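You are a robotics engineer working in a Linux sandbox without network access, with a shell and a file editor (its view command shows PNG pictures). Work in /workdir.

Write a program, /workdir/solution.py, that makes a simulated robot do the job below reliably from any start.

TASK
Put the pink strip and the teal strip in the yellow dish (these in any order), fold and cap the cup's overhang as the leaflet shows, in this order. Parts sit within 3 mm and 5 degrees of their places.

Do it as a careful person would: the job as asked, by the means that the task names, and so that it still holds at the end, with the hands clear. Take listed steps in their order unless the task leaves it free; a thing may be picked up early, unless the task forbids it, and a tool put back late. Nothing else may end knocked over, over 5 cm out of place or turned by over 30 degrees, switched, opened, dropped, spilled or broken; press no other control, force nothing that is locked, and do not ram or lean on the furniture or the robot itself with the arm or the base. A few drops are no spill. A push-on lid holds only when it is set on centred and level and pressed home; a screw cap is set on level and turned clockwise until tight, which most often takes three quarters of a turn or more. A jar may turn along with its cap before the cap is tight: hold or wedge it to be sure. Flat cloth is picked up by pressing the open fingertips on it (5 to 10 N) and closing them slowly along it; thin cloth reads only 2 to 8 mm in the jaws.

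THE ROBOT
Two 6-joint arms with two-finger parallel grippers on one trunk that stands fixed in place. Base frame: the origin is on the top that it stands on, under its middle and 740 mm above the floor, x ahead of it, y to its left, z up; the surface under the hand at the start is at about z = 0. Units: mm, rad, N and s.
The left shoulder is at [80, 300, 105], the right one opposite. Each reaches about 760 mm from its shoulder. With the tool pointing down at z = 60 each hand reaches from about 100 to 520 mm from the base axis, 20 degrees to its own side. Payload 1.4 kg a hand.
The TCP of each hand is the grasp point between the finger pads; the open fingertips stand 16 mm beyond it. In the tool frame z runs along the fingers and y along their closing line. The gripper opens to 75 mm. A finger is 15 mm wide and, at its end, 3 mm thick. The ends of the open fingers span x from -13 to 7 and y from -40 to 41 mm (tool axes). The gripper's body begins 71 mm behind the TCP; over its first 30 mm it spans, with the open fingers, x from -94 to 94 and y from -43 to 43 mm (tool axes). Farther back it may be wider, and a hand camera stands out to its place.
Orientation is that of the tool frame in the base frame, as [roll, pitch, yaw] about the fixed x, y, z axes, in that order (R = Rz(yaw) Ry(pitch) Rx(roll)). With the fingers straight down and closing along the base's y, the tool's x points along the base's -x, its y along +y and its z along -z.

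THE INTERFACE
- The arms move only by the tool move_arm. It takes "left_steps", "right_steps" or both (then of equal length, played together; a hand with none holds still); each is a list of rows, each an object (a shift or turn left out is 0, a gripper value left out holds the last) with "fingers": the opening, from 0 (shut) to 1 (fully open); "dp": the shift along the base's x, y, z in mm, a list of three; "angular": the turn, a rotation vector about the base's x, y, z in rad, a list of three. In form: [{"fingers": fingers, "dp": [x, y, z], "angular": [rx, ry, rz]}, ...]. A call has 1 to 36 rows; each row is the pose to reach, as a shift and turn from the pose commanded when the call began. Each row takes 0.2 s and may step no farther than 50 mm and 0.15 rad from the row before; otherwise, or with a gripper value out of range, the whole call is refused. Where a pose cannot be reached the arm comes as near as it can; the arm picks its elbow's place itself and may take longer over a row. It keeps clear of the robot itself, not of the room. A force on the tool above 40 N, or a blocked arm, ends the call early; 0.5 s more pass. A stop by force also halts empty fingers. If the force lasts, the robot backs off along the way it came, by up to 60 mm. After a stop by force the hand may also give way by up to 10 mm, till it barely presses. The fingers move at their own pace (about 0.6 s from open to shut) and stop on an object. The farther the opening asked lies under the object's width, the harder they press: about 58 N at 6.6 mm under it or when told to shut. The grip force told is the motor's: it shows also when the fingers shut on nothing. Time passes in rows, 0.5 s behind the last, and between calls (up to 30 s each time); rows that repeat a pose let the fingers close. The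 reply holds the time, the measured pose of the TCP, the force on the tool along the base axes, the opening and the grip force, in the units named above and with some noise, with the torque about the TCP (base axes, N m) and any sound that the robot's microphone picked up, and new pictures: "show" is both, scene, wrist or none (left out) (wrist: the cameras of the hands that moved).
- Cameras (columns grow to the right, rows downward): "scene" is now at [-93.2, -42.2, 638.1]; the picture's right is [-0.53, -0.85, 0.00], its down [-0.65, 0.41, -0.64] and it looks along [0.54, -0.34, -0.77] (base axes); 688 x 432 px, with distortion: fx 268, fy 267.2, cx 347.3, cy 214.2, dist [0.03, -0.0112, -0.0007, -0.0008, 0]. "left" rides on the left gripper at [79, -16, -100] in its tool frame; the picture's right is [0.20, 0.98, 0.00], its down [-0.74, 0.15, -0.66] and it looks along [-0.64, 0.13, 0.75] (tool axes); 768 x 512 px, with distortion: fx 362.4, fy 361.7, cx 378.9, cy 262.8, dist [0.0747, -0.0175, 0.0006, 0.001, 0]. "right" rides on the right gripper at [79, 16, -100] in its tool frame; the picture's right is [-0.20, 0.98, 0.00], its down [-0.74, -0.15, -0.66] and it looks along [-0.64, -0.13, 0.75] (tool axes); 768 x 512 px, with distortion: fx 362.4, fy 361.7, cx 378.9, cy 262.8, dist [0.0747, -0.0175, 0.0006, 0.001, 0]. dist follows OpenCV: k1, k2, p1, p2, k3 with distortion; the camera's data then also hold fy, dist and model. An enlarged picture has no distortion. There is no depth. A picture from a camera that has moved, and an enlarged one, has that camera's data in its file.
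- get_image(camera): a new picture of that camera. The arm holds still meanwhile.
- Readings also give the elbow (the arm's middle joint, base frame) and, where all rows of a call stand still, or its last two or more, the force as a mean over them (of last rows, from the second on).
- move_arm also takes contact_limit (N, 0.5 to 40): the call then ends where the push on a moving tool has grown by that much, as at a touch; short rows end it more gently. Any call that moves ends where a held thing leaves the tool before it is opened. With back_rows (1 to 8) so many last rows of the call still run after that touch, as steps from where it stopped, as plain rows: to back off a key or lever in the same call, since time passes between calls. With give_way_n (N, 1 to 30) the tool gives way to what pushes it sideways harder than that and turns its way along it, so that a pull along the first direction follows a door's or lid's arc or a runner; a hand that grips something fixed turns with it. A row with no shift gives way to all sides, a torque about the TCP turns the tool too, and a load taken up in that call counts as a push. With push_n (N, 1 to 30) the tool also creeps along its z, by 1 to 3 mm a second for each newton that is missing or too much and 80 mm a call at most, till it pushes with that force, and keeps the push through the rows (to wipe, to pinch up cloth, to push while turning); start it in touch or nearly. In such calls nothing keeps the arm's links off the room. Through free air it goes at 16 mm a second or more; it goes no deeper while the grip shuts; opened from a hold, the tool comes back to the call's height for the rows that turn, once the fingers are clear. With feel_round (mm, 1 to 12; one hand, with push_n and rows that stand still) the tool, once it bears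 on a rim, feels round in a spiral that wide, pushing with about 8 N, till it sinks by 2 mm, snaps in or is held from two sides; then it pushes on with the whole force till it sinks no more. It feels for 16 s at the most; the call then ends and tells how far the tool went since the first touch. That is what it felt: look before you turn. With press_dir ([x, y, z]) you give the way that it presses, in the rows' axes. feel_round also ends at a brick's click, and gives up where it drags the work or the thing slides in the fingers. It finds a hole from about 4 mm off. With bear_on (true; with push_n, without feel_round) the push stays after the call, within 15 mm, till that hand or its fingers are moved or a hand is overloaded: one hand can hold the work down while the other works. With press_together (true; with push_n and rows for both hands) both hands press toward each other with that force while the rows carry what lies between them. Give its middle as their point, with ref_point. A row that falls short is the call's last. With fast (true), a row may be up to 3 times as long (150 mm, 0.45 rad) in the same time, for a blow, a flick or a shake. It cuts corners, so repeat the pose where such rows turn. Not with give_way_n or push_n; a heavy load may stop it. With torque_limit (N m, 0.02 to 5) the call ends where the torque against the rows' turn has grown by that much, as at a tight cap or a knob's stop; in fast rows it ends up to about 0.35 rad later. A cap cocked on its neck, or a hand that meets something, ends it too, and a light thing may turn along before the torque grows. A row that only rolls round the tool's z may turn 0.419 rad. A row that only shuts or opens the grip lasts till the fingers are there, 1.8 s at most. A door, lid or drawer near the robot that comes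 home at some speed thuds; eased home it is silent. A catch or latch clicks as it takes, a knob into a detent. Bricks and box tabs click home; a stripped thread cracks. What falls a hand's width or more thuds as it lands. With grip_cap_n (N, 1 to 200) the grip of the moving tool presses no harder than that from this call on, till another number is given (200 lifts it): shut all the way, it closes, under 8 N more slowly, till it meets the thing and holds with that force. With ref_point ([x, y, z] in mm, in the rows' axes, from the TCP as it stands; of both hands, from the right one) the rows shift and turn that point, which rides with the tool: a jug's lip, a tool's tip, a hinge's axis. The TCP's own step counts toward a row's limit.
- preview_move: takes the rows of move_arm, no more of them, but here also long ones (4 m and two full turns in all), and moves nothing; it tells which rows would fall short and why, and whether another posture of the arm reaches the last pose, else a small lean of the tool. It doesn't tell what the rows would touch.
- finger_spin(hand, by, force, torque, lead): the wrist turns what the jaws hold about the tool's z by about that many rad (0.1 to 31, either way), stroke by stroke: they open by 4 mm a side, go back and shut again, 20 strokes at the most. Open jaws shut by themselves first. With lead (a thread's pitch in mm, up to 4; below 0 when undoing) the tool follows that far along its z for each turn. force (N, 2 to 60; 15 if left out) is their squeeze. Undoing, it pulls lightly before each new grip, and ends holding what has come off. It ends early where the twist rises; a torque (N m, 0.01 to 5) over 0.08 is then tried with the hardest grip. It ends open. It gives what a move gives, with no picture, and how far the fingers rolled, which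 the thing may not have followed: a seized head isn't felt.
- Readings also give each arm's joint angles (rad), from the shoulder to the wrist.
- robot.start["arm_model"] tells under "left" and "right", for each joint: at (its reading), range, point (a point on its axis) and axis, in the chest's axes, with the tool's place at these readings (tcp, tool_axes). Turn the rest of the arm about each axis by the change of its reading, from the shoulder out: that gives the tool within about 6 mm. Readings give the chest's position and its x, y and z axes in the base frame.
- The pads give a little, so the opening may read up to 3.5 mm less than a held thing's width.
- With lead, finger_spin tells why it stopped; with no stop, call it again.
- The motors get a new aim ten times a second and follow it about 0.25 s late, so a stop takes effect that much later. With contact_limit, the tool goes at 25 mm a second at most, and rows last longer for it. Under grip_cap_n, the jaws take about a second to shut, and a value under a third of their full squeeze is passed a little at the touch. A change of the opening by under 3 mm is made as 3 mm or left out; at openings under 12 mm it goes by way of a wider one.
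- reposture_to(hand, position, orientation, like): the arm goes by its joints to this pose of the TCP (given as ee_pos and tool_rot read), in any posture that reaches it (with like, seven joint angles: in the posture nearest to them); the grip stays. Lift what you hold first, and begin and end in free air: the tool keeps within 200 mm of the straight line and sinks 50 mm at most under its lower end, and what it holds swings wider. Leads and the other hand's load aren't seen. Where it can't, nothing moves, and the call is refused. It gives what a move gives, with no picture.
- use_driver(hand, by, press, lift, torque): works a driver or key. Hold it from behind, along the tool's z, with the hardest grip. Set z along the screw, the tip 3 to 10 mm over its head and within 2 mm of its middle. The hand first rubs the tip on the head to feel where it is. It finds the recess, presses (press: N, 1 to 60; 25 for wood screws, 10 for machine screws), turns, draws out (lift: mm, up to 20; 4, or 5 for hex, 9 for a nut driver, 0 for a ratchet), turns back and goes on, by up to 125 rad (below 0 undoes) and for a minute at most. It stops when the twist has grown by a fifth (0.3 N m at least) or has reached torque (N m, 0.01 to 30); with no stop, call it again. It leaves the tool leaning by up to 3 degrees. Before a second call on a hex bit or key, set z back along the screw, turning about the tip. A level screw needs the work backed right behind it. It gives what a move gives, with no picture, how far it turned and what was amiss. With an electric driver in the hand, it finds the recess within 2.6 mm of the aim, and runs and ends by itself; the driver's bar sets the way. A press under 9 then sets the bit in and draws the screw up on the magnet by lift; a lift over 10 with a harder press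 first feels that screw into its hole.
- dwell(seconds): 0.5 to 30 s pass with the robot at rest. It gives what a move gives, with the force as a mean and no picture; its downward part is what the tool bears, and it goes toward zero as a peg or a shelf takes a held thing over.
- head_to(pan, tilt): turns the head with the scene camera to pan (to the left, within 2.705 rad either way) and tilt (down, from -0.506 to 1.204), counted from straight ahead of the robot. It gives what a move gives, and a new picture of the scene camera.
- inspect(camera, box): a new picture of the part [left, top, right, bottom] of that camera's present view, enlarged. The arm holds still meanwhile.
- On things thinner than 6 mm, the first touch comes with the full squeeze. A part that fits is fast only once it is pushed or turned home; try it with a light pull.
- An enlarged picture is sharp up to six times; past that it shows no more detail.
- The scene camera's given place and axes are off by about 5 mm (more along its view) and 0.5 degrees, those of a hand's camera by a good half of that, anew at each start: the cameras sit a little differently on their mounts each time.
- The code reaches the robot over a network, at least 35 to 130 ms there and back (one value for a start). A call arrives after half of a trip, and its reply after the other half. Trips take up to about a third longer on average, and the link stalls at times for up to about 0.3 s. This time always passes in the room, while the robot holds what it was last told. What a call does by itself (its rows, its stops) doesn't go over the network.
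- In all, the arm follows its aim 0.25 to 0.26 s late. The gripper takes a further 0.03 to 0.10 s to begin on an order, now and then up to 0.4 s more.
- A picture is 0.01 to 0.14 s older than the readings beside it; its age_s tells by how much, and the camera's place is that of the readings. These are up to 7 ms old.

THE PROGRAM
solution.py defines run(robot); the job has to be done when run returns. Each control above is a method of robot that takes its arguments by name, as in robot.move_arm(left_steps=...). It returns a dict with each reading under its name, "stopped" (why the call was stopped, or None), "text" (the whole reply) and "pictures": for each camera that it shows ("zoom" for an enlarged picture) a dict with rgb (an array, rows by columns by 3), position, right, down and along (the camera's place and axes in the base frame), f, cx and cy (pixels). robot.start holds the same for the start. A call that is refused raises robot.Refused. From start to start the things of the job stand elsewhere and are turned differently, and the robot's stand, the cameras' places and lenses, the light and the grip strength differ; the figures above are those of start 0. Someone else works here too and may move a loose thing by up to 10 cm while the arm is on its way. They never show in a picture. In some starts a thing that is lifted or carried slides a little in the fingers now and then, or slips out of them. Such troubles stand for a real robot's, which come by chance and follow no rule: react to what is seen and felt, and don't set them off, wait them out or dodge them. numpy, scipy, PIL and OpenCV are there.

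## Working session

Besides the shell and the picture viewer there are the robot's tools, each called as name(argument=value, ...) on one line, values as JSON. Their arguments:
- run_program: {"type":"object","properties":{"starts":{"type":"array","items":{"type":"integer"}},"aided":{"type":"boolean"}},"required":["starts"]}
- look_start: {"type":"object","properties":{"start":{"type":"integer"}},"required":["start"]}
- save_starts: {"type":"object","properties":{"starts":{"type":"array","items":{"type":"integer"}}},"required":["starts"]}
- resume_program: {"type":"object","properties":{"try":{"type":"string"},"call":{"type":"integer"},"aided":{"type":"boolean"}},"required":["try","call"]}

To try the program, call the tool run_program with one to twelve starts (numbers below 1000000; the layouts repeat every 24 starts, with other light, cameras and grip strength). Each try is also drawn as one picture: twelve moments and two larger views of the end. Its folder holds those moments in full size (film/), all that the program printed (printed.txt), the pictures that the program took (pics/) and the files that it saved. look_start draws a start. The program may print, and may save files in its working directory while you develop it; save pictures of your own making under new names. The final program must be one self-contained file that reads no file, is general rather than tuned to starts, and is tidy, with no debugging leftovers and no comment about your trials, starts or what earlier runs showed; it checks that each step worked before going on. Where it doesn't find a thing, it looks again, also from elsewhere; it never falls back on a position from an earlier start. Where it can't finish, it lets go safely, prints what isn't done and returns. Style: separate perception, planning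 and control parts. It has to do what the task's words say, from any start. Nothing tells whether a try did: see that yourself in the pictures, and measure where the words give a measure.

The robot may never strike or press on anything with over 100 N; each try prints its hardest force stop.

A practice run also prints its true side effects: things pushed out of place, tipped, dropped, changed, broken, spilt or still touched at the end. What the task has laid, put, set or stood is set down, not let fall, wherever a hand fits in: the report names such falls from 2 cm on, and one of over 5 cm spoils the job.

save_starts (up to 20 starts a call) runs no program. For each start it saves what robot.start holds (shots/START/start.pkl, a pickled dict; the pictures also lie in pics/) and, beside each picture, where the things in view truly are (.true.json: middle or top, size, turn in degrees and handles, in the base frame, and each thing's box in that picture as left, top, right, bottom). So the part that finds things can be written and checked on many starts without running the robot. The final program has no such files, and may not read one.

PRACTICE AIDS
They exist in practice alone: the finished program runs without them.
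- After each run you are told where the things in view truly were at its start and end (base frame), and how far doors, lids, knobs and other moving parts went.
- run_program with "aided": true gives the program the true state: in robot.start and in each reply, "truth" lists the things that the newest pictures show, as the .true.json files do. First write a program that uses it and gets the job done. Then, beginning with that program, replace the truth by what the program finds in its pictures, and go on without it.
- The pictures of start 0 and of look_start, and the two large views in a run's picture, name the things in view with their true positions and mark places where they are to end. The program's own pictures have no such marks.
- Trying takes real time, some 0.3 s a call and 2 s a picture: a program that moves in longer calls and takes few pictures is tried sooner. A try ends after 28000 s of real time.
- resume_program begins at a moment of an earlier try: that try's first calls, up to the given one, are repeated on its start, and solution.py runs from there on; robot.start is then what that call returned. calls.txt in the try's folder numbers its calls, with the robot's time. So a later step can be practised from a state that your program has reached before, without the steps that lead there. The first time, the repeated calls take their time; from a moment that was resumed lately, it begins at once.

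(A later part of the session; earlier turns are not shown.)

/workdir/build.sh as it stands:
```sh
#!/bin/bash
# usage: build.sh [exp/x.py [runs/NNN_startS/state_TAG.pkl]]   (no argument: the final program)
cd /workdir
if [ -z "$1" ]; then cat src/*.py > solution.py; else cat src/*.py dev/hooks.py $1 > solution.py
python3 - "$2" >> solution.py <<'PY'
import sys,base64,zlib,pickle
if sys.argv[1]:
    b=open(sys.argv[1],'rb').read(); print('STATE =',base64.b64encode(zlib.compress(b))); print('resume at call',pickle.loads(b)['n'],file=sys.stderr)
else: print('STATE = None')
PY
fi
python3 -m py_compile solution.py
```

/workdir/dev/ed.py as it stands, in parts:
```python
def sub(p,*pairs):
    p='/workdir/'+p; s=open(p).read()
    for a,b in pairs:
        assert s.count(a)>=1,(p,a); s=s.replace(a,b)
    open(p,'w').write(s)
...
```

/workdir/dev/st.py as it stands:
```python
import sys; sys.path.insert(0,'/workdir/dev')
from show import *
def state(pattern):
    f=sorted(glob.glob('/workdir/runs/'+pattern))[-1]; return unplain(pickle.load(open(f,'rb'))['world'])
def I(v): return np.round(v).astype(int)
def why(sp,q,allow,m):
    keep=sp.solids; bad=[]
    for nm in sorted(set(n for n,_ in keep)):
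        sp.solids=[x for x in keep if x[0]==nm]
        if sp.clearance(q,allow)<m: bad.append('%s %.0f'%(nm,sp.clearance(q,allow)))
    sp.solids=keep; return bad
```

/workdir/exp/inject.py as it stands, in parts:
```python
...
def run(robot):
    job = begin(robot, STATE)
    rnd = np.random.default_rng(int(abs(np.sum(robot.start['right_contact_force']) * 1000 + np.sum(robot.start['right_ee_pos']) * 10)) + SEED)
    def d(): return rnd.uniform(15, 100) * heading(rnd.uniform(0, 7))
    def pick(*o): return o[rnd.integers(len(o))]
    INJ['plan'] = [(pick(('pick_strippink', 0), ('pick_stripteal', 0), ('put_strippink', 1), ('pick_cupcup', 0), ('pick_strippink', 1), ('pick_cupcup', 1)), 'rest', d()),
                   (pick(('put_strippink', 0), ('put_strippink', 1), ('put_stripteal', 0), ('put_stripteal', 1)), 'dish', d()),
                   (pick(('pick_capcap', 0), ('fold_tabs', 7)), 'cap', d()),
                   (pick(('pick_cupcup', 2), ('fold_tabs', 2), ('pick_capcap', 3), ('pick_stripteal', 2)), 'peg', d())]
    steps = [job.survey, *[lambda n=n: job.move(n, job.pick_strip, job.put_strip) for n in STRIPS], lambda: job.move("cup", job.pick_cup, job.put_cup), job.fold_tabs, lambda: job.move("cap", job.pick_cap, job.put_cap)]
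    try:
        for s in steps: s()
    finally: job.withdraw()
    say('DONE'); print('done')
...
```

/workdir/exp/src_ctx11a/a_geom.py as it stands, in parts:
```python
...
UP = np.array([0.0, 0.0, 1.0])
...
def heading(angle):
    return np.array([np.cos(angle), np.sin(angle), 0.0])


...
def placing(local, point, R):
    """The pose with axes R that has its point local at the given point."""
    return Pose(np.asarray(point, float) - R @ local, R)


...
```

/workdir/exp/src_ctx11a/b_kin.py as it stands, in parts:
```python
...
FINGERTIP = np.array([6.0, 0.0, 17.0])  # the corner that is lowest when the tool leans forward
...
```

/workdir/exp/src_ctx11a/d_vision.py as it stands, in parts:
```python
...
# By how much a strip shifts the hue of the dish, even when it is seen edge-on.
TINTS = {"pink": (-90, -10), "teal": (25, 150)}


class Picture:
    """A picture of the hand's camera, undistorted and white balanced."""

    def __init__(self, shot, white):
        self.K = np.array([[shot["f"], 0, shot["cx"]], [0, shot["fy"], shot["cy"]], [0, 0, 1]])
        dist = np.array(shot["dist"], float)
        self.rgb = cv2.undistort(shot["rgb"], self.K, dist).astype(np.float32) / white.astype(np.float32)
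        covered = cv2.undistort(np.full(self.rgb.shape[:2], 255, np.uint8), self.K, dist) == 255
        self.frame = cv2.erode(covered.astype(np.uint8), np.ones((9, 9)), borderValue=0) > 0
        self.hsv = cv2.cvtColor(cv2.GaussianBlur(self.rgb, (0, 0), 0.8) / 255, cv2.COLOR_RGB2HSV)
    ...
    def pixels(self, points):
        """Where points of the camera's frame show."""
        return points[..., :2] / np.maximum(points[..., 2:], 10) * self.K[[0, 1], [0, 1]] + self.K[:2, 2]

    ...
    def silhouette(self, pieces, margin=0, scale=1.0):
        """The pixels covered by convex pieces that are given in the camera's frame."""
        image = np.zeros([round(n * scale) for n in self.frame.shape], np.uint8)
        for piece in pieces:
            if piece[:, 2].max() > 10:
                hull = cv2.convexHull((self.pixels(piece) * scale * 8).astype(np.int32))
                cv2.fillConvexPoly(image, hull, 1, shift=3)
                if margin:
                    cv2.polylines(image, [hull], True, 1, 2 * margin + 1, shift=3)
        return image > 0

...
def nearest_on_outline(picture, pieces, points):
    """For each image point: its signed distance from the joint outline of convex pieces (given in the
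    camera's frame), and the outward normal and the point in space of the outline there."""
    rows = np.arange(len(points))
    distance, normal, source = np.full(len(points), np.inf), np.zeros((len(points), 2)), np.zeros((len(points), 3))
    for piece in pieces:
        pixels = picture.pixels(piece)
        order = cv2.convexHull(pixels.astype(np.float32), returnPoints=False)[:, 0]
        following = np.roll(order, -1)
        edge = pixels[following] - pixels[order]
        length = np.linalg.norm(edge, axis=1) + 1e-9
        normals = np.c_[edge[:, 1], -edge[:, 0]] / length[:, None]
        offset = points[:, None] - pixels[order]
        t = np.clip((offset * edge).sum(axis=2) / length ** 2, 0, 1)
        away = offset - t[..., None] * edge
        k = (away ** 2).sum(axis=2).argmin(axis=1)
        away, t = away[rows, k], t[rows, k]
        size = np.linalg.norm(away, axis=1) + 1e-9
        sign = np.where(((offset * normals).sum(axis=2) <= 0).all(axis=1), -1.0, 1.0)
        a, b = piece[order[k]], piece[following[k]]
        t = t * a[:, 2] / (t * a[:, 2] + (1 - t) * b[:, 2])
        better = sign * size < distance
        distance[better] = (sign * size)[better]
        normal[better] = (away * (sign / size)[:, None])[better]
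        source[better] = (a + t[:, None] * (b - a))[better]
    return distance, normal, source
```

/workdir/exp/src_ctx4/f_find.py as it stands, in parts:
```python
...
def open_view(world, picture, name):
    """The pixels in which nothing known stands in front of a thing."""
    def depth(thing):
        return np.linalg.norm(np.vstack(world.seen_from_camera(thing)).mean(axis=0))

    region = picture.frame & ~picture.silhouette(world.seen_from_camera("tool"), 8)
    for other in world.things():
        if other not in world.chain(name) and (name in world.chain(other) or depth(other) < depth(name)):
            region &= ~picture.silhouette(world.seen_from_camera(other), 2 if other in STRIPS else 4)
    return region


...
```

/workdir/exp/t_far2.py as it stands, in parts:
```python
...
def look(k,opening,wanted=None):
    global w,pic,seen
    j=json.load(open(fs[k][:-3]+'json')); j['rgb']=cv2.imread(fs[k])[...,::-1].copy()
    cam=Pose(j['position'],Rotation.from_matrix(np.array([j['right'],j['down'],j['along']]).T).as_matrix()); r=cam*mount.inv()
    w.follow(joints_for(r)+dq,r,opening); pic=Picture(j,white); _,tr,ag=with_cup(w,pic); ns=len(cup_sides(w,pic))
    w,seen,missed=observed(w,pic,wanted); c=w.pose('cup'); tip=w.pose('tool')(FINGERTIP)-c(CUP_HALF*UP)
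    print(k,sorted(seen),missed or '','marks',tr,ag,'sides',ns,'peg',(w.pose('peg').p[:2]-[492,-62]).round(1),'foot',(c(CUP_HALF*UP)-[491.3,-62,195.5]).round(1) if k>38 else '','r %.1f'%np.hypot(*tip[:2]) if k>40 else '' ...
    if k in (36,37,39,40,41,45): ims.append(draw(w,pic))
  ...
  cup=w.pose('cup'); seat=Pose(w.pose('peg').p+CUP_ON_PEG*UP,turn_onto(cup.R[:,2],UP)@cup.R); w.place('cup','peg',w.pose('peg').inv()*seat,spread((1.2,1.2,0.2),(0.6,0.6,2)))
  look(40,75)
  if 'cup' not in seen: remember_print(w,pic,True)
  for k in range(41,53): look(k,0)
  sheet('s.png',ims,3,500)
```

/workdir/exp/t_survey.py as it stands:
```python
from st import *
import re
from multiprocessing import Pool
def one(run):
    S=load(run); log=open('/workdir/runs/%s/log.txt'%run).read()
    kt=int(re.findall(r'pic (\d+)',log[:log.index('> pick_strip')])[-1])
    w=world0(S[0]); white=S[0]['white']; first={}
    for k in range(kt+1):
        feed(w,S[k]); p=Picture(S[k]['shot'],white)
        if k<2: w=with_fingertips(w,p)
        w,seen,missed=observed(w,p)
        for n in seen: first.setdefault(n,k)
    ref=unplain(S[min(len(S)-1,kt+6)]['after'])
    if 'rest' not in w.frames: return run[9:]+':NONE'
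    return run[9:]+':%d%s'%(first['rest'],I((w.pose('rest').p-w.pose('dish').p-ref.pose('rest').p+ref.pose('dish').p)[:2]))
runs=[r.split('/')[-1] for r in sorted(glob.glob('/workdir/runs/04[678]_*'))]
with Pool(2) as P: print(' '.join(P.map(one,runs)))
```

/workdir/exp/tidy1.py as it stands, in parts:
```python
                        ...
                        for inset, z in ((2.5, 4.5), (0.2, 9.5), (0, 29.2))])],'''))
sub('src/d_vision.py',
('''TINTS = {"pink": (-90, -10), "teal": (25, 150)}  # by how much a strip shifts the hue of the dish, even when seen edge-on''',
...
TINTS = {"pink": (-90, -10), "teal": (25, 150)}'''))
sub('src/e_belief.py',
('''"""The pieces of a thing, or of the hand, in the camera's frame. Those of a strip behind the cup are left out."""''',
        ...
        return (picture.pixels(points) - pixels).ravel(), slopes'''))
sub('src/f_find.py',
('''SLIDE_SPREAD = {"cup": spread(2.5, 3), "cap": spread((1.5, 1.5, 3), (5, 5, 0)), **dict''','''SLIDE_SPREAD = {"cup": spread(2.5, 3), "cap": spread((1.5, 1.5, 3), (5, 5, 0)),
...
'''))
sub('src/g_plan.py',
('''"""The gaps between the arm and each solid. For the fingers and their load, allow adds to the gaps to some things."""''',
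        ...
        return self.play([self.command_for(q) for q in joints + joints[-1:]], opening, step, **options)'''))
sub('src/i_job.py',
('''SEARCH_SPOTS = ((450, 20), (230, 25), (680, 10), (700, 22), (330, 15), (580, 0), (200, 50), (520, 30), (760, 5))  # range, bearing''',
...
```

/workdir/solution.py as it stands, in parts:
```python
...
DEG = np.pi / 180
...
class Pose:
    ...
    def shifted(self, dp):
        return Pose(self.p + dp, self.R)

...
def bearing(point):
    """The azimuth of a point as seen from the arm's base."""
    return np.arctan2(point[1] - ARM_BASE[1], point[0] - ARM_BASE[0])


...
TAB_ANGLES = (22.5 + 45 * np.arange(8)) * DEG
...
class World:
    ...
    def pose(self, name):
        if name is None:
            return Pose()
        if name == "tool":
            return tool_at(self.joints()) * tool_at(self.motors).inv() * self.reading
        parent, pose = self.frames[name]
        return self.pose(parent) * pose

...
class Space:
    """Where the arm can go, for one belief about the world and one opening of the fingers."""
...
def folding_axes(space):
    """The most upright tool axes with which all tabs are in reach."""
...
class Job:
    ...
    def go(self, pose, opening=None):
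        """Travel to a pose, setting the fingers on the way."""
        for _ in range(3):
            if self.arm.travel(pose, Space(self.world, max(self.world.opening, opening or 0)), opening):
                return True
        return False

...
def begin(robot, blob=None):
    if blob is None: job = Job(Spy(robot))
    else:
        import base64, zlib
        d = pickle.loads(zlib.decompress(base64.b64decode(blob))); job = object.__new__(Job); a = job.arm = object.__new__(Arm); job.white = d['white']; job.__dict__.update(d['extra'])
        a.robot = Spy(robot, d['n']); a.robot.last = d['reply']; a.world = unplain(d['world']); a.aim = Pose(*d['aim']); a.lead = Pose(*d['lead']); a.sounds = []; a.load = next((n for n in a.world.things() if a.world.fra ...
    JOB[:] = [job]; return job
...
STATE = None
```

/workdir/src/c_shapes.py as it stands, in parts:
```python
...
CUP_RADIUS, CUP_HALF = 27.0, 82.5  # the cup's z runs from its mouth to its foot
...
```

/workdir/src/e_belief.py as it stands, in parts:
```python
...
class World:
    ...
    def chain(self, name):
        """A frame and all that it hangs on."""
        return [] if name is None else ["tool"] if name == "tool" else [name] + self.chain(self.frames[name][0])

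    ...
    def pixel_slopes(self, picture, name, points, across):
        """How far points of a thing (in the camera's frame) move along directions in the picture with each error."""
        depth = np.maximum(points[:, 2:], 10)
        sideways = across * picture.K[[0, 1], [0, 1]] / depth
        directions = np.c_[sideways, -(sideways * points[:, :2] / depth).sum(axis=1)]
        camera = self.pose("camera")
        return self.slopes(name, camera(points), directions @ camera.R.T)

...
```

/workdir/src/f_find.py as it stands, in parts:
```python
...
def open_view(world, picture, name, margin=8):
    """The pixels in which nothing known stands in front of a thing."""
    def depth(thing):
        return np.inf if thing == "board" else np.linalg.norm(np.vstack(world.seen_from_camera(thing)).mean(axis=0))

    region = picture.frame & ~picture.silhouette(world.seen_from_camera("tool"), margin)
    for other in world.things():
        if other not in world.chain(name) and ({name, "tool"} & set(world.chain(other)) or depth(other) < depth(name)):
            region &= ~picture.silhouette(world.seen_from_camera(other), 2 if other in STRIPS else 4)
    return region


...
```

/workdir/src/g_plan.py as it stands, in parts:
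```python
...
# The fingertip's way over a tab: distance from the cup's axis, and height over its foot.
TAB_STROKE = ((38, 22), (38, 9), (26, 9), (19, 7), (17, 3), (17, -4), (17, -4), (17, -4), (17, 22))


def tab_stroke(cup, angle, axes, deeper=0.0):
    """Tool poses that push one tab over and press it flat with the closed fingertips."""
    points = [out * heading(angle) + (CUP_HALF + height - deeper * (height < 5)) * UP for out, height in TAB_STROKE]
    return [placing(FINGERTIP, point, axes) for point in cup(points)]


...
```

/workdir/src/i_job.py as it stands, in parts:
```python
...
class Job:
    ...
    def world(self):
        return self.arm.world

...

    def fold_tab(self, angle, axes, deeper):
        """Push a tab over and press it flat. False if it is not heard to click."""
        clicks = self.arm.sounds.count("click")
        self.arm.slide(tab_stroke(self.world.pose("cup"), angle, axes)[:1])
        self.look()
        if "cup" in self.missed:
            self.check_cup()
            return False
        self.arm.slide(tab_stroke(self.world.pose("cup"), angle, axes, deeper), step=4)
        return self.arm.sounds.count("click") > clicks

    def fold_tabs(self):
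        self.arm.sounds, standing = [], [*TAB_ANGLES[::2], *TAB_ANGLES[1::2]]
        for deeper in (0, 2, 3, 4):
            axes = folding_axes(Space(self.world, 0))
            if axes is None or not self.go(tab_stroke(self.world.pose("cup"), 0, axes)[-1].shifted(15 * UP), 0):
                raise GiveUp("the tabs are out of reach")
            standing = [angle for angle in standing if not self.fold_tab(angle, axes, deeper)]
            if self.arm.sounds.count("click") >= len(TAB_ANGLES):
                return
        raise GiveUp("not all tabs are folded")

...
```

View /workdir/view/s.png

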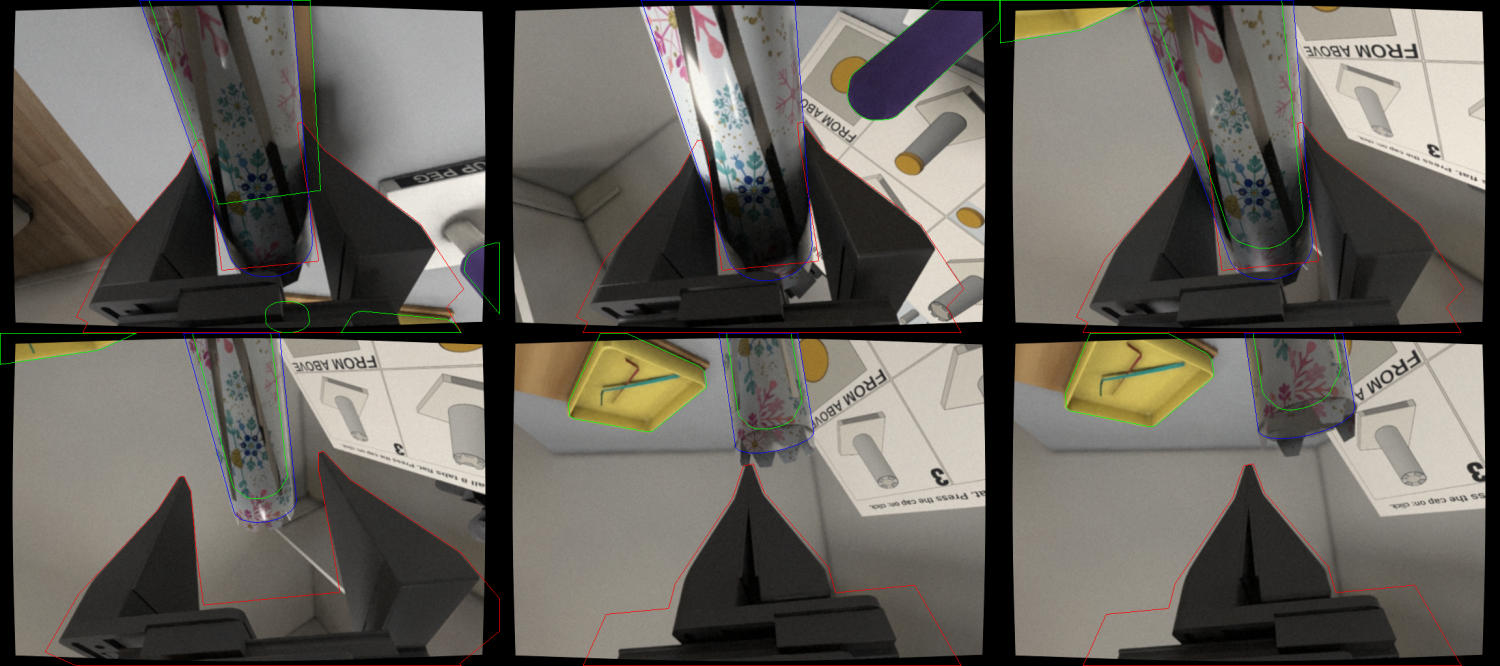

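```bash
cd /workdir && export PYTHONPATH=$PYTHONPATH:dev && sed -e 's/^  look(40,75)/  globals().update(w40=w.copy()); look(40,75); p,sh=unrolled(w,pic); print("shown",sh.mean(),"known",w.cup_print[1].mean(),"both",(sh\&w.cup_print[1]).mean(),"open",(open_view(w,pic,"cup")\&pic.silhouette(w.seen_from_camera("cup"))).sum()\/pic.silhouette(w.seen_from_camera("cup")).sum()); f=lambda p:np.uint8(np.clip(p*300+150,0,255)); cv2.imwrite("view\/s.png",np.hstack([f(p),f(w.cup_print[0])])[...,::-1].repeat(2,0).repeat(2,1)); sys.exit()/' exp/t_far2.py > exp/t_far3.py && python exp/t_far3.py | tail -2; for f in runs/04[89]_*/log.txt runs/05[014]_*/log.txt; do awk '/> put_cup/{p=1} /> fold_tabs/{if(p)printf "%s ", (last ~ /cup\(/ ? "seen":"NO"); p=0} /pic /{last=$0}' $f; done
```

```text
40 []  marks 0 0 sides 11 peg [0.  1.3] foot [0.7 1.3 0.1] 
shown 0.4597610294117647 known 0.8701654411764705 both 0.4541911764705882 open 0.9452638198136397
seen NO seen seen seen seen seen seen seen seen seen seen seen seen NO seen seen seen seen seen seen NO 
```

View /workdir/view/s.png

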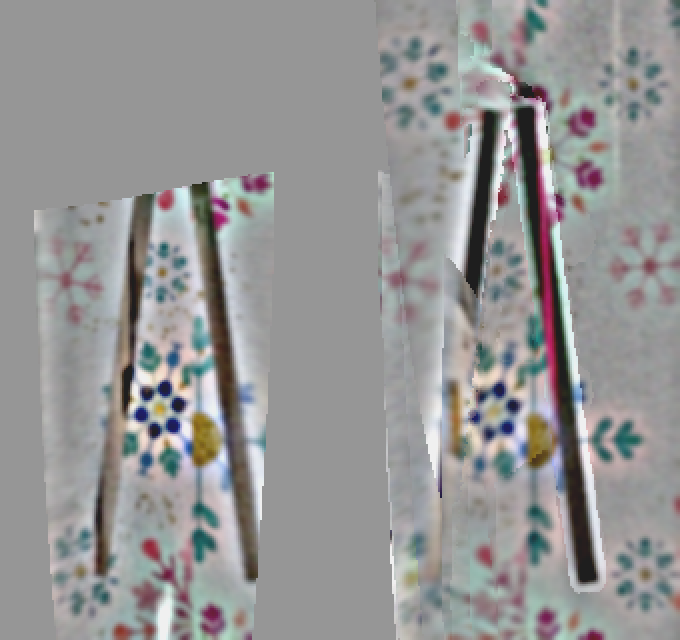

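```bash
cd /workdir && export PYTHONPATH=$PYTHONPATH:dev && sed -e 's/pic=Picture(j,white); _,tr,ag/pic=Picture(j,white); dbg(k); _,tr,ag/' -e 's/^ims=\[\]/ims=[]\ndef dbg(k):\n    if k<39 or k>40: return\n    fit=w\n    for reach in (36,16,5):\n        m,p,t=print_marks(fit,pic,reach); sil=pic.silhouette(fit.seen_from_camera("cup")); print("   ",reach,len(m),t,{n:round((sil\&pic.silhouette(fit.seen_from_camera(n))).sum()\/sil.sum(),2) for n in fit.things()},{n:round(np.linalg.norm(np.vstack(fit.seen_from_camera(n)).mean(axis=0))) for n in fit.things()})\n        if len(m)<5: break\n        fit=w.fitted(lambda b:b.mark_misfit(pic,"cup",m,p),90,1.2,25,fit)/' -e 's/for k in range(41,53)/for k in ()/' exp/t_far2.py > exp/t_far3.py && python exp/t_far3.py | tail -8 | sed 's/np.float64//g'
```

```text
36 ['cup']  marks 56 28 sides 4 peg [-0.   1.3] foot  
37 ['cup', 'peg']  marks 55 0 sides 5 peg [0.  1.3] foot  
38 ['cup']  marks 51 22 sides 5 peg [0.  1.3] foot  
    36 0 0 {'cap': (0.0), 'dish': (0.0), 'peg': (0.77), 'rest': (0.0), 'cup': (1.0)} {'cap': 279, 'dish': 353, 'peg': 110, 'rest': 162, 'cup': 112}
39 []  marks 0 0 sides 4 peg [0.  1.3] foot [2.4 1.  0.1] 
    36 55 65 {'cap': (0.0), 'dish': (0.0), 'peg': (0.73), 'rest': (0.0), 'cup': (1.0)} {'cap': 313, 'dish': 408, 'peg': 172, 'rest': 112, 'cup': 172}
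    16 0 0 {'cap': (0.0), 'dish': (0.0), 'peg': (0.74), 'rest': (1.0), 'cup': (1.0)} {'cap': 315, 'dish': 409, 'peg': 173, 'rest': 111, 'cup': 174}
40 []  marks 0 0 sides 11 peg [0.  1.3] foot [0.7 1.3 0.1] 
```

```bash
cd /workdir && export PYTHONPATH=$PYTHONPATH:dev && python - <<'E'
from ed import *
sub('src/d_vision.py',
('''class Picture:
''','''def ahead(pieces):
    """What lies ahead of the camera of convex pieces that are given in its frame."""
    for piece in pieces:
        front, back = piece[piece[:, 2] >= NEAREST], piece[piece[:, 2] < NEAREST, None]
        if len(front):
            cuts = back + (front - back) * (NEAREST - back[..., 2:]) / (front - back)[..., 2:]
            yield np.vstack([front, *cuts])


class Picture:
'''),
('''TINTS = {"pink": (-90, -10), "teal": (25, 150)}
''','''TINTS = {"pink": (-90, -10), "teal": (25, 150)}
NEAREST = 10.0  # nothing shows that is nearer to the camera
'''),
('np.maximum(points[..., 2:], 10)','np.maximum(points[..., 2:], NEAREST)'),
('''        for piece in pieces:
            if piece[:, 2].max() > 10:
                hull = cv2.convexHull((self.pixels(piece) * scale * 8).astype(np.int32))
                cv2.fillConvexPoly(image, hull, 1, shift=3)
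                if margin:
                    cv2.polylines(image, [hull], True, 1, 2 * margin + 1, shift=3)
''','''        for piece in ahead(pieces):
            hull = cv2.convexHull((self.pixels(piece) * scale * 8).astype(np.int32))
            cv2.fillConvexPoly(image, hull, 1, shift=3)
            if margin:
                cv2.polylines(image, [hull], True, 1, 2 * margin + 1, shift=3)
'''),
('np.full(len(points), np.inf), np.zeros((len(points), 2)), np.zeros((len(points), 3))\n    for piece in pieces:','np.full(len(points), 1e6), np.zeros((len(points), 2)), np.zeros((len(points), 3))\n    for piece in ahead(pieces):'))
sub('src/d_vision.py',('def ahead(pieces)','def clipped(pieces)'),('in ahead(pieces)','in clipped(pieces)'),
('"""What lies ahead of the camera of convex pieces that are given in its frame."""','"""Convex pieces, given in the camera\'s frame, without what lies behind the camera."""'))
sub('src/e_belief.py',('np.maximum(points[:, 2:], 10)','np.maximum(points[:, 2:], NEAREST)'))
sub('src/f_find.py',
('''    def depth(thing):
        return''','''    def depth(thing):
        if "tool" in world.chain(thing):
            return 0
        return'''),
('''({name, "tool"} & set(world.chain(other)) or depth(other) < depth(name))''','''(name in world.chain(other) or depth(other) < depth(name))'''))
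sub('src/g_plan.py',
('''TAB_STROKE = ((38, 22), (38, 9), (26, 9), (19, 7), (17, 3), (17, -4), (17, -4), (17, -4), (17, 22))
''','''TAB_STROKE = np.array([(38, 22), (38, 9), (26, 9), (19, 7), (17, 3), (17, -4), (17, -4), (17, -4), (17, 22)])
TAB_SHIFTS = ((0, 0), (-3, -2), (3, -2), (-5, -3), (0, -4))  # of the press, for each round over the tabs that still stand
'''),
('def tab_stroke(cup, angle, axes, deeper=0.0):','def tab_stroke(cup, angle, axes, shift=(0, 0)):'),
('''    points = [out * heading(angle) + (CUP_HALF + height - deeper * (height < 5)) * UP for out, height in TAB_STROKE]
    return [placing(FINGERTIP, point, axes) for point in cup(points)]''',
'''    way = TAB_STROKE + (TAB_STROKE < (20, 5)) * shift
    return [placing(FINGERTIP, cup(out * heading(angle) + (CUP_HALF + height) * UP), axes) for out, height in way]'''))
sub('src/i_job.py',
('def fold_tab(self, angle, axes, deeper):','def fold_tab(self, angle, axes, shift):'),
('angle, axes, deeper), step=4','angle, axes, shift), step=4'),
('for deeper in (0, 2, 3, 4):','for shift in TAB_SHIFTS:'),
('self.fold_tab(angle, axes, deeper)]','self.fold_tab(angle, axes, shift)]'))
E
python exp/t_far2.py | tail -17; cat mk.sh; ls runs/054_start652085/*.pkl | sed 's/.*\///' | tr '\n' ' '
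```

```text
36 ['cup']  marks 56 28 sides 4 peg [-0.   1.3] foot  
37 ['cup', 'peg']  marks 55 0 sides 5 peg [0.  1.3] foot  
38 ['cup']  marks 51 22 sides 5 peg [0.  1.3] foot  
39 ['cup']  marks 51 0 sides 4 peg [0.  1.3] foot [4.3 1.8 0.1] 
40 ['cup']  marks 66 45 sides 11 peg [0.1 1.3] foot [2.4 1.6 0.1] 
41 ['cup', 'dish']  marks 25 20 sides 7 peg [0.1 1.3] foot [2.7 1.9 0.2] r 38.6
42 ['dish']  marks 1 0 sides 2 peg [0.1 1.2] foot [2.6 1.8 0.2] r 38.5
43 []  marks 0 0 sides 1 peg [0.1 1.2] foot [2.6 1.8 0.2] r 39.7
44 ['cup', 'dish']  marks 17 12 sides 8 peg [-0.1  1.4] foot [2.5 1.7 0.2] r 36.1
45 ['cup', 'dish']  marks 11 6 sides 5 peg [-0.   1.3] foot [2.3 1.6 0.2] r 36.6
46 []  marks 0 0 sides 1 peg [-0.   1.3] foot [2.3 1.6 0.2] r 40.0
47 ['cup']  marks 9 7 sides 2 peg [-0.   1.3] foot [2.2 1.4 0.2] r 38.5
48 ['cup', 'dish']  marks 31 22 sides 6 peg [-0.   1.3] foot [2.2 1.1 0.2] r 37.5
49 ['dish']  marks 0 0 sides 0 peg [0.  1.2] foot [2.2 1.1 0.3] r 38.2
50 []  marks 0 0 sides 1 peg [0.  1.2] foot [2.2 1.1 0.3] r 39.2
51 ['dish']  marks 0 0 sides 1 peg [0.  1.2] foot [2.2 1.  0.3] r 38.3
52 ['cap', 'rest']  marks 0 0 sides 16 peg [0.  1.2] foot [2.2 1.  0.3] r 126.1
#!/bin/bash
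# mk.sh STATEGLOB FIRST : resume build of exp/all.py
cd /workdir; f=$(ls runs/$1 | sort -t_ -k5 -n | head -n 1); echo $f; ./build.sh exp/all.py $f; echo "FIRST = $2" >> solution.py
shots.pkl state_fold_tabs__97.pkl state_pick_cap_cap_122.pkl state_pick_cup_cup_69.pkl state_pick_strip_pink_9.pkl state_pick_strip_teal_39.pkl state_put_cap_cap_135.pkl state_put_cup_cup_87.pkl state_put_strip_pink_26.pkl state_put_strip_teal_56.pkl 
```

```bash
cd /workdir && cat > exp/window.py <<'E'
@guarded
def run(robot):
    job = begin(robot, STATE); job.arm.sounds = []
    axes = folding_axes(Space(job.world, 0)); job.go(tab_stroke(job.world.pose("cup"), 0, axes)[-1].shifted(15 * UP), 0)
    for angle in [*TAB_ANGLES[::2], *TAB_ANGLES[1::2]]:
        c = job.world.pose('cup'); d = c.R @ heading(angle)
        got = next((s for s in SHIFTS if job.fold_tab(angle, axes, (s, 0))), None)
        print('tab at %4.0f from far: clicks at' % (((np.arctan2(d[1], d[0]) - bearing(c.p)) / DEG + 180) % 360 - 180), got, end='; ')
    print((job.world.pose('cup')(CUP_HALF * UP) - job.world.pose('peg').p).round(1))
E
./build.sh exp/window.py runs/054_start652085/state_fold_tabs__97.pkl; echo "SHIFTS = (-9, -7, -5, -3, -1, 1)" >> solution.py
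```

```text
resume at call 97
```

resume_program(try="054_start652085", call=97, aided=true)

```text
start 652085: the program ran to its end; ended at 365 s after 49 calls; force stops 0; side effects: none; picture: runs/055_start652085/film.png
truly, at the start (base frame, mm): pink strip middle [298.0, -219.0, 84.0], turned -16.0 degrees; dish top [741.0, -153.0, 12.0], turned -26.0 degrees; teal strip middle [311.0, -190.0, 82.0], turned 178.0 degrees; purple cup peg middle [492.0, -62.0, 91.0], turned -92.0 degrees; slim cup middle [298.0, -206.0, 50.0], turned -99.0 degrees; gold foot cap middle [615.0, -261.0, 14.0], turned 116.0 degrees; fifth vinyl tab middle [383.0, -229.0, 73.0], turned to -4.0 degrees (shut 90.0, open 0.0); sixth vinyl tab middle [381.0, -243.0, 60.0], turned to -4.0 degrees (shut 90.0, open 0.0); fourth vinyl tab middle [386.0, -210.0, 73.0], turned to -4.0 degrees (shut 90.0, open 0.0); seventh vinyl tab middle [381.0, -243.0, 41.0], turned to -4.0 degrees (shut 90.0, open 0.0); third vinyl tab middle [388.0, -197.0, 60.0], turned to -4.0 degrees (shut 90.0, open 0.0); wooden cup rest middle [303.0, -207.0, 23.0], turned -9.0 degrees; leaflet middle [442.0, 121.0, 133.0], turned 0.0 degrees; small pine board middle [721.0, -195.0, 4.0], turned -26.0 degrees; yellow dish middle [741.0, -153.0, 23.0], turned -26.0 degrees
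truly, at the end (base frame, mm): pink strip middle [732.0, -175.0, 15.0], turned -49.0 degrees; dish top [741.0, -153.0, 12.0], turned -26.0 degrees; teal strip middle [723.0, -141.0, 26.0], turned 114.0 degrees; purple cup peg middle [492.0, -62.0, 91.0], turned -92.0 degrees; slim cup middle [493.0, -61.0, 113.0], turned -66.0 degrees; gold foot cap middle [615.0, -261.0, 14.0], turned 116.0 degrees; fourth vinyl tab middle [473.0, -62.0, 196.0], turned to 90.0 degrees (shut 90.0, open 0.0); fifth vinyl tab middle [479.0, -76.0, 196.0], turned to 90.0 degrees (shut 90.0, open 0.0); third vinyl tab middle [478.0, -47.0, 196.0], turned to 90.0 degrees (shut 90.0, open 0.0); sixth vinyl tab middle [493.0, -81.0, 196.0], turned to 90.0 degrees (shut 90.0, open 0.0); second vinyl tab middle [493.0, -41.0, 196.0], turned to 90.0 degrees (shut 90.0, open 0.0); seventh vinyl tab middle [507.0, -75.0, 196.0], turned to 90.0 degrees (shut 90.0, open 0.0); first vinyl tab middle [507.0, -47.0, 196.0], turned to 90.0 degrees (shut 90.0, open 0.0); eighth vinyl tab middle [513.0, -61.0, 196.0], turned to 90.0 degrees (shut 90.0, open 0.0); leaflet middle [442.0, 121.0, 133.0], turned 0.0 degrees; wooden cup rest middle [303.0, -207.0, 23.0], turned -9.0 degrees
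truly, parts that move: fifth vinyl tab turns from 90 (shut) to 0 (open) degrees: -4 at the start, -4 to 90 on the way, 90 at the end; sixth vinyl tab turns from 90 (shut) to 0 (open) degrees: -4 at the start, -4 to 90 on the way, 90 at the end; fourth vinyl tab turns from 90 (shut) to 0 (open) degrees: -4 at the start, -4 to 90 on the way, 90 at the end; seventh vinyl tab turns from 90 (shut) to 0 (open) degrees: -4 at the start, -4 to 90 on the way, 90 at the end; third vinyl tab turns from 90 (shut) to 0 (open) degrees: -4 at the start, -4 to 90 on the way, 90 at the end; second vinyl tab turns from 90 (shut) to 0 (open) degrees: -4 at the start, -4 to 90 on the way, 90 at the end; eighth vinyl tab turns from 90 (shut) to 0 (open) degrees: -4 at the start, -4.3 to 90 on the way, 90 at the end; first vinyl tab turns from 90 (shut) to 0 (open) degrees: -4 at the start, -4 to 90 on the way, 90 at the end
tab at -160 from far: clicks at -5; tab at  -68 from far: clicks at -9; tab at   22 from far: clicks at -9; tab at  112 from far: clicks at -7; tab at -113 from far: clicks at -5; tab at  -23 from far: clicks at -9; tab at   67 from far: clicks at -7; tab at  157 from far: clicks at -5; [  2.6   0.8 195.6]
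```

```bash
cd /workdir && echo "SHIFTS = (7, 5, 3, 1, -1, -3)" >> solution.py
```

```text
(no output)
```

resume_program(try="054_start652085", call=97, aided=true)

```text
start 652085: the program ran to its end; ended at 422 s after 79 calls; force stops 0; side effects: none; picture: runs/056_start652085/film.png
truly, at the start (base frame, mm): pink strip middle [298.0, -219.0, 84.0], turned -16.0 degrees; dish top [741.0, -153.0, 12.0], turned -26.0 degrees; teal strip middle [311.0, -190.0, 82.0], turned 178.0 degrees; purple cup peg middle [492.0, -62.0, 91.0], turned -92.0 degrees; slim cup middle [298.0, -206.0, 50.0], turned -99.0 degrees; gold foot cap middle [615.0, -261.0, 14.0], turned 116.0 degrees; fifth vinyl tab middle [383.0, -229.0, 73.0], turned to -4.0 degrees (shut 90.0, open 0.0); sixth vinyl tab middle [381.0, -243.0, 60.0], turned to -4.0 degrees (shut 90.0, open 0.0); fourth vinyl tab middle [386.0, -210.0, 73.0], turned to -4.0 degrees (shut 90.0, open 0.0); seventh vinyl tab middle [381.0, -243.0, 41.0], turned to -4.0 degrees (shut 90.0, open 0.0); third vinyl tab middle [388.0, -197.0, 60.0], turned to -4.0 degrees (shut 90.0, open 0.0); wooden cup rest middle [303.0, -207.0, 23.0], turned -9.0 degrees; leaflet middle [442.0, 121.0, 133.0], turned 0.0 degrees; small pine board middle [721.0, -195.0, 4.0], turned -26.0 degrees; yellow dish middle [741.0, -153.0, 23.0], turned -26.0 degrees
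truly, at the end (base frame, mm): pink strip middle [732.0, -175.0, 15.0], turned -49.0 degrees; dish top [741.0, -153.0, 12.0], turned -26.0 degrees; teal strip middle [723.0, -141.0, 26.0], turned 114.0 degrees; purple cup peg middle [492.0, -62.0, 91.0], turned -92.0 degrees; slim cup middle [493.0, -62.0, 113.0], turned -73.0 degrees; gold foot cap middle [615.0, -261.0, 14.0], turned 116.0 degrees; fourth vinyl tab middle [473.0, -60.0, 196.0], turned to 90.0 degrees (shut 90.0, open 0.0); fifth vinyl tab middle [477.0, -75.0, 196.0], turned to 90.0 degrees (shut 90.0, open 0.0); third vinyl tab middle [480.0, -47.0, 196.0], turned to 90.0 degrees (shut 90.0, open 0.0); sixth vinyl tab middle [491.0, -82.0, 196.0], turned to 90.0 degrees (shut 90.0, open 0.0); second vinyl tab middle [495.0, -42.0, 196.0], turned to 90.0 degrees (shut 90.0, open 0.0); seventh vinyl tab middle [506.0, -78.0, 196.0], turned to 90.0 degrees (shut 90.0, open 0.0); first vinyl tab middle [508.0, -49.0, 196.0], turned to 90.0 degrees (shut 90.0, open 0.0); eighth vinyl tab middle [513.0, -64.0, 196.0], turned to 90.0 degrees (shut 90.0, open 0.0); leaflet middle [442.0, 121.0, 133.0], turned 0.0 degrees; wooden cup rest middle [303.0, -207.0, 23.0], turned -9.0 degrees
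truly, parts that move: fifth vinyl tab turns from 90 (shut) to 0 (open) degrees: -4 at the start, -4 to 90 on the way, 90 at the end; sixth vinyl tab turns from 90 (shut) to 0 (open) degrees: -4 at the start, -4 to 90 on the way, 90 at the end; fourth vinyl tab turns from 90 (shut) to 0 (open) degrees: -4 at the start, -4 to 90 on the way, 90 at the end; seventh vinyl tab turns from 90 (shut) to 0 (open) degrees: -4 at the start, -4 to 90 on the way, 90 at the end; third vinyl tab turns from 90 (shut) to 0 (open) degrees: -4 at the start, -4 to 90 on the way, 90 at the end; eighth vinyl tab turns from 90 (shut) to 0 (open) degrees: -4 at the start, -4 to 90 on the way, 90 at the end; first vinyl tab turns from 90 (shut) to 0 (open) degrees: -4 at the start, -4 to 90 on the way, 90 at the end; second vinyl tab turns from 90 (shut) to 0 (open) degrees: -4 at the start, -6.4 to 90 on the way, 90 at the end
tab at -160 from far: clicks at 7; tab at  -68 from far: clicks at -1; tab at   22 from far: clicks at -1; tab at  112 from far: clicks at 1; tab at -114 from far: clicks at 7; tab at  -24 from far: clicks at -1; tab at   66 from far: clicks at 1; tab at  156 from far: clicks at 7; [  1.5   0.2 195.6]
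```

```bash
cd /workdir && export PYTHONPATH=$PYTHONPATH:dev && python - <<'E'
from ed import *
sub('src/g_plan.py',
('''(19, 7), (17, 3), (17, -4), (17, -4), (17, -4), (17, 22)])
TAB_SHIFTS = ((0, 0), (-3, -2), (3, -2), (-5, -3), (0, -4))  # of the press, for each round over the tabs that still stand
''','''(17, 7), (15, 3), (15, -4), (15, -4), (15, -4), (15, 22)])
TAB_SHIFTS = ((0, 0), (-3, -2), (3, -2), (-5, -3), (5, -3), (0, -4))  # of the press, in each round over standing tabs
TIP_LEAD = 3.0  # the leaning fingertips bear on a tab so far ahead of their lowest corner
'''),
('''    return [placing(FINGERTIP, cup(out * heading(angle) + (CUP_HALF + height) * UP), axes) for out, height in way]''',
'''    points = cup([out * heading(angle) + (CUP_HALF + height) * UP for out, height in way])
    return [placing(FINGERTIP, point - TIP_LEAD * heading(bearing(cup.p)), axes) for point in points]'''))
E
ls runs/048_start10/state_fold* runs/048_start21/state_fold*; ./build.sh exp/window.py runs/048_start10/state_fold_tabs*.pkl; echo "SHIFTS = (-7, -5, -3, -1, 1)" >> solution.py
```

```text
runs/048_start10/state_fold_tabs__85.pkl
runs/048_start21/state_fold_tabs__81.pklresume at call 85
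```

resume_program(try="048_start10", call=85, aided=true)

```text
start 10: the program ran to its end; ended at 380 s after 64 calls; force stops 0; side effects: none; picture: runs/057_start10/film.png
truly, at the start (base frame, mm): pink strip middle [191.0, -161.0, 84.0], turned -15.0 degrees; dish top [655.0, -109.0, 12.0], turned 8.0 degrees; teal strip middle [203.0, -132.0, 82.0], turned 178.0 degrees; purple cup peg middle [428.0, -164.0, 91.0], turned -148.0 degrees; slim cup middle [190.0, -148.0, 50.0], turned -98.0 degrees; gold foot cap middle [616.0, -254.0, 14.0], turned 37.0 degrees; leaflet middle [391.0, 138.0, 133.0], turned 8.0 degrees; fifth vinyl tab middle [276.0, -170.0, 73.0], turned to -4.0 degrees (shut 90.0, open 0.0); fourth vinyl tab middle [279.0, -151.0, 73.0], turned to -4.0 degrees (shut 90.0, open 0.0); wooden cup rest middle [196.0, -149.0, 23.0], turned -8.0 degrees; small pine board middle [661.0, -155.0, 4.0], turned 8.0 degrees; yellow dish middle [655.0, -109.0, 23.0], turned 8.0 degrees
truly, at the end (base frame, mm): pink strip middle [679.0, -93.0, 15.0], turned -32.0 degrees; dish top [655.0, -109.0, 12.0], turned 8.0 degrees; teal strip middle [641.0, -114.0, 26.0], turned 42.0 degrees; purple cup peg middle [428.0, -164.0, 91.0], turned -148.0 degrees; slim cup middle [429.0, -164.0, 113.0], turned -70.0 degrees; gold foot cap middle [616.0, -254.0, 14.0], turned 37.0 degrees; fourth vinyl tab middle [408.0, -163.0, 196.0], turned to 90.0 degrees (shut 90.0, open 0.0); fifth vinyl tab middle [414.0, -177.0, 196.0], turned to 90.0 degrees (shut 90.0, open 0.0); third vinyl tab middle [415.0, -149.0, 196.0], turned to 90.0 degrees (shut 90.0, open 0.0); sixth vinyl tab middle [428.0, -184.0, 196.0], turned to 90.0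 degrees (shut 90.0, open 0.0); second vinyl tab middle [430.0, -143.0, 196.0], turned to 90.0 degrees (shut 90.0, open 0.0); seventh vinyl tab middle [442.0, -179.0, 196.0], turned to 90.0 degrees (shut 90.0, open 0.0); first vinyl tab middle [444.0, -150.0, 196.0], turned to 90.0 degrees (shut 90.0, open 0.0); eighth vinyl tab middle [449.0, -165.0, 196.0], turned to 90.0 degrees (shut 90.0, open 0.0); leaflet middle [391.0, 138.0, 133.0], turned 8.0 degrees; wooden cup rest middle [195.0, -150.0, 23.0], turned -8.0 degrees
truly, parts that move: fifth vinyl tab turns from 90 (shut) to 0 (open) degrees: -4 at the start, -4 to 90 on the way, 90 at the end; fourth vinyl tab turns from 90 (shut) to 0 (open) degrees: -4 at the start, -4 to 90 on the way, 90 at the end; sixth vinyl tab turns from 90 (shut) to 0 (open) degrees: -4 at the start, -4 to 90 on the way, 90 at the end; third vinyl tab turns from 90 (shut) to 0 (open) degrees: -4 at the start, -4 to 90 on the way, 90 at the end; seventh vinyl tab turns from 90 (shut) to 0 (open) degrees: -4 at the start, -4 to 90 on the way, 90 at the end; second vinyl tab turns from 90 (shut) to 0 (open) degrees: -4 at the start, -4 to 90 on the way, 90 at the end; eighth vinyl tab turns from 90 (shut) to 0 (open) degrees: -4 at the start, -4 to 90 on the way, 90 at the end; first vinyl tab turns from 90 (shut) to 0 (open) degrees: -4 at the start, -4 to 90 on the way, 90 at the end
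tab at -158 from far: clicks at -5; tab at  -68 from far: clicks at -3; tab at   22 from far: clicks at -1; tab at  112 from far: clicks at -5; tab at -113 from far: clicks at -5; tab at  -23 from far: clicks at -3; tab at   67 from far: clicks at -3; tab at  157 from far: clicks at -5; [  1.5  -0.  195.2]
```

```bash
cd /workdir && echo "SHIFTS = (7, 5, 3, 1, -1)" >> solution.py
```

```text
(no output)
```

resume_program(try="048_start10", call=85, aided=true)

```text
start 10: the program ran to its end; ended at 291 s after 34 calls; force stops 0; side effects: none; picture: runs/058_start10/film.png
truly, at the start (base frame, mm): pink strip middle [191.0, -161.0, 84.0], turned -15.0 degrees; dish top [655.0, -109.0, 12.0], turned 8.0 degrees; teal strip middle [203.0, -132.0, 82.0], turned 178.0 degrees; purple cup peg middle [428.0, -164.0, 91.0], turned -148.0 degrees; slim cup middle [190.0, -148.0, 50.0], turned -98.0 degrees; gold foot cap middle [616.0, -254.0, 14.0], turned 37.0 degrees; leaflet middle [391.0, 138.0, 133.0], turned 8.0 degrees; fifth vinyl tab middle [276.0, -170.0, 73.0], turned to -4.0 degrees (shut 90.0, open 0.0); fourth vinyl tab middle [279.0, -151.0, 73.0], turned to -4.0 degrees (shut 90.0, open 0.0); wooden cup rest middle [196.0, -149.0, 23.0], turned -8.0 degrees; small pine board middle [661.0, -155.0, 4.0], turned 8.0 degrees; yellow dish middle [655.0, -109.0, 23.0], turned 8.0 degrees
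truly, at the end (base frame, mm): pink strip middle [679.0, -93.0, 15.0], turned -32.0 degrees; dish top [655.0, -109.0, 12.0], turned 8.0 degrees; teal strip middle [641.0, -114.0, 26.0], turned 42.0 degrees; purple cup peg middle [428.0, -164.0, 91.0], turned -148.0 degrees; slim cup middle [428.0, -163.0, 113.0], turned -69.0 degrees; gold foot cap middle [616.0, -254.0, 14.0], turned 37.0 degrees; fourth vinyl tab middle [408.0, -163.0, 196.0], turned to 89.8 degrees (shut 90.0, open 0.0); fifth vinyl tab middle [414.0, -177.0, 196.0], turned to 90.0 degrees (shut 90.0, open 0.0); third vinyl tab middle [414.0, -148.0, 196.0], turned to 90.0 degrees (shut 90.0, open 0.0); sixth vinyl tab middle [428.0, -183.0, 196.0], turned to 90.0 degrees (shut 90.0, open 0.0); second vinyl tab middle [429.0, -143.0, 196.0], turned to 90.0 degrees (shut 90.0, open 0.0); seventh vinyl tab middle [442.0, -178.0, 196.0], turned to 90.0 degrees (shut 90.0, open 0.0); first vinyl tab middle [443.0, -149.0, 196.0], turned to 90.0 degrees (shut 90.0, open 0.0); eighth vinyl tab middle [448.0, -164.0, 196.0], turned to 90.0 degrees (shut 90.0, open 0.0); leaflet middle [391.0, 138.0, 133.0], turned 8.0 degrees; wooden cup rest middle [195.0, -150.0, 23.0], turned -8.0 degrees
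truly, parts that move: fifth vinyl tab turns from 90 (shut) to 0 (open) degrees: -4 at the start, -4 to 90 on the way, 90 at the end; fourth vinyl tab turns from 90 (shut) to 0 (open) degrees: -4 at the start, -4 to 89.8 on the way, 89.8 at the end; sixth vinyl tab turns from 90 (shut) to 0 (open) degrees: -4 at the start, -4 to 90 on the way, 90 at the end; third vinyl tab turns from 90 (shut) to 0 (open) degrees: -4 at the start, -4 to 90 on the way, 90 at the end; seventh vinyl tab turns from 90 (shut) to 0 (open) degrees: -4 at the start, -4 to 90 on the way, 90 at the end; eighth vinyl tab turns from 90 (shut) to 0 (open) degrees: -4 at the start, -4 to 90 on the way, 90 at the end; first vinyl tab turns from 90 (shut) to 0 (open) degrees: -4 at the start, -4 to 90 on the way, 90 at the end; second vinyl tab turns from 90 (shut) to 0 (open) degrees: -4 at the start, -4 to 90 on the way, 90 at the end
tab at -158 from far: clicks at 7; tab at  -68 from far: clicks at 7; tab at   22 from far: clicks at 7; tab at  112 from far: clicks at 5; tab at -113 from far: clicks at 5; tab at  -23 from far: clicks at 7; tab at   67 from far: clicks at 7; tab at  157 from far: clicks at 5; [  1.2   0.1 195.3]
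```

```bash
cd /workdir && export PYTHONPATH=$PYTHONPATH:dev && python - <<'E'
from ed import *
sub('src/g_plan.py',
('(17, 7), (15, 3), (15, -4), (15, -4), (15, -4), (15, 22)])','(18, 7), (16, 3), (16, -4), (16, -4), (16, -4), (16, 22)])'),('TIP_LEAD = 3.0','TIP_LEAD = 2.5'))
E
awk 'length>120 {print FILENAME":"FNR": "$0}' src/*.py; rm -rf exp/src_ctx11b; cp -r src exp/src_ctx11b
sed -i "s/(pick(('pick_cupcup', 2), ('fold_tabs', 2), ('pick_capcap', 3), ('pick_stripteal', 2)), 'peg', d())/(pick(('pick_cupcup', 5), ('pick_cupcup', 5), ('fold_tabs', 2), ('pick_stripteal', 2)), 'peg', d())/" exp/inject.py; ./build.sh exp/inject.py; (timeout 500 python exp/t_survey.py 2>&1 | tail -8 | cut -c1-200)
```

```text
104:2[0 0] 105:3[1 2] 107:2[-2 10] 108:2[-1  0] 109:2[0 3] 111:2[1 2] 113:NONE 114:2[ 0 -2] 115:2[-1  3] 99:2[0 4] 120:2[ 0 -2] 121:2[0 2] 122:2[ 0 -1] 124:2[-1  8] 125:2[-2  2] 126:3[1 4] 127:2[ 0 -3
```

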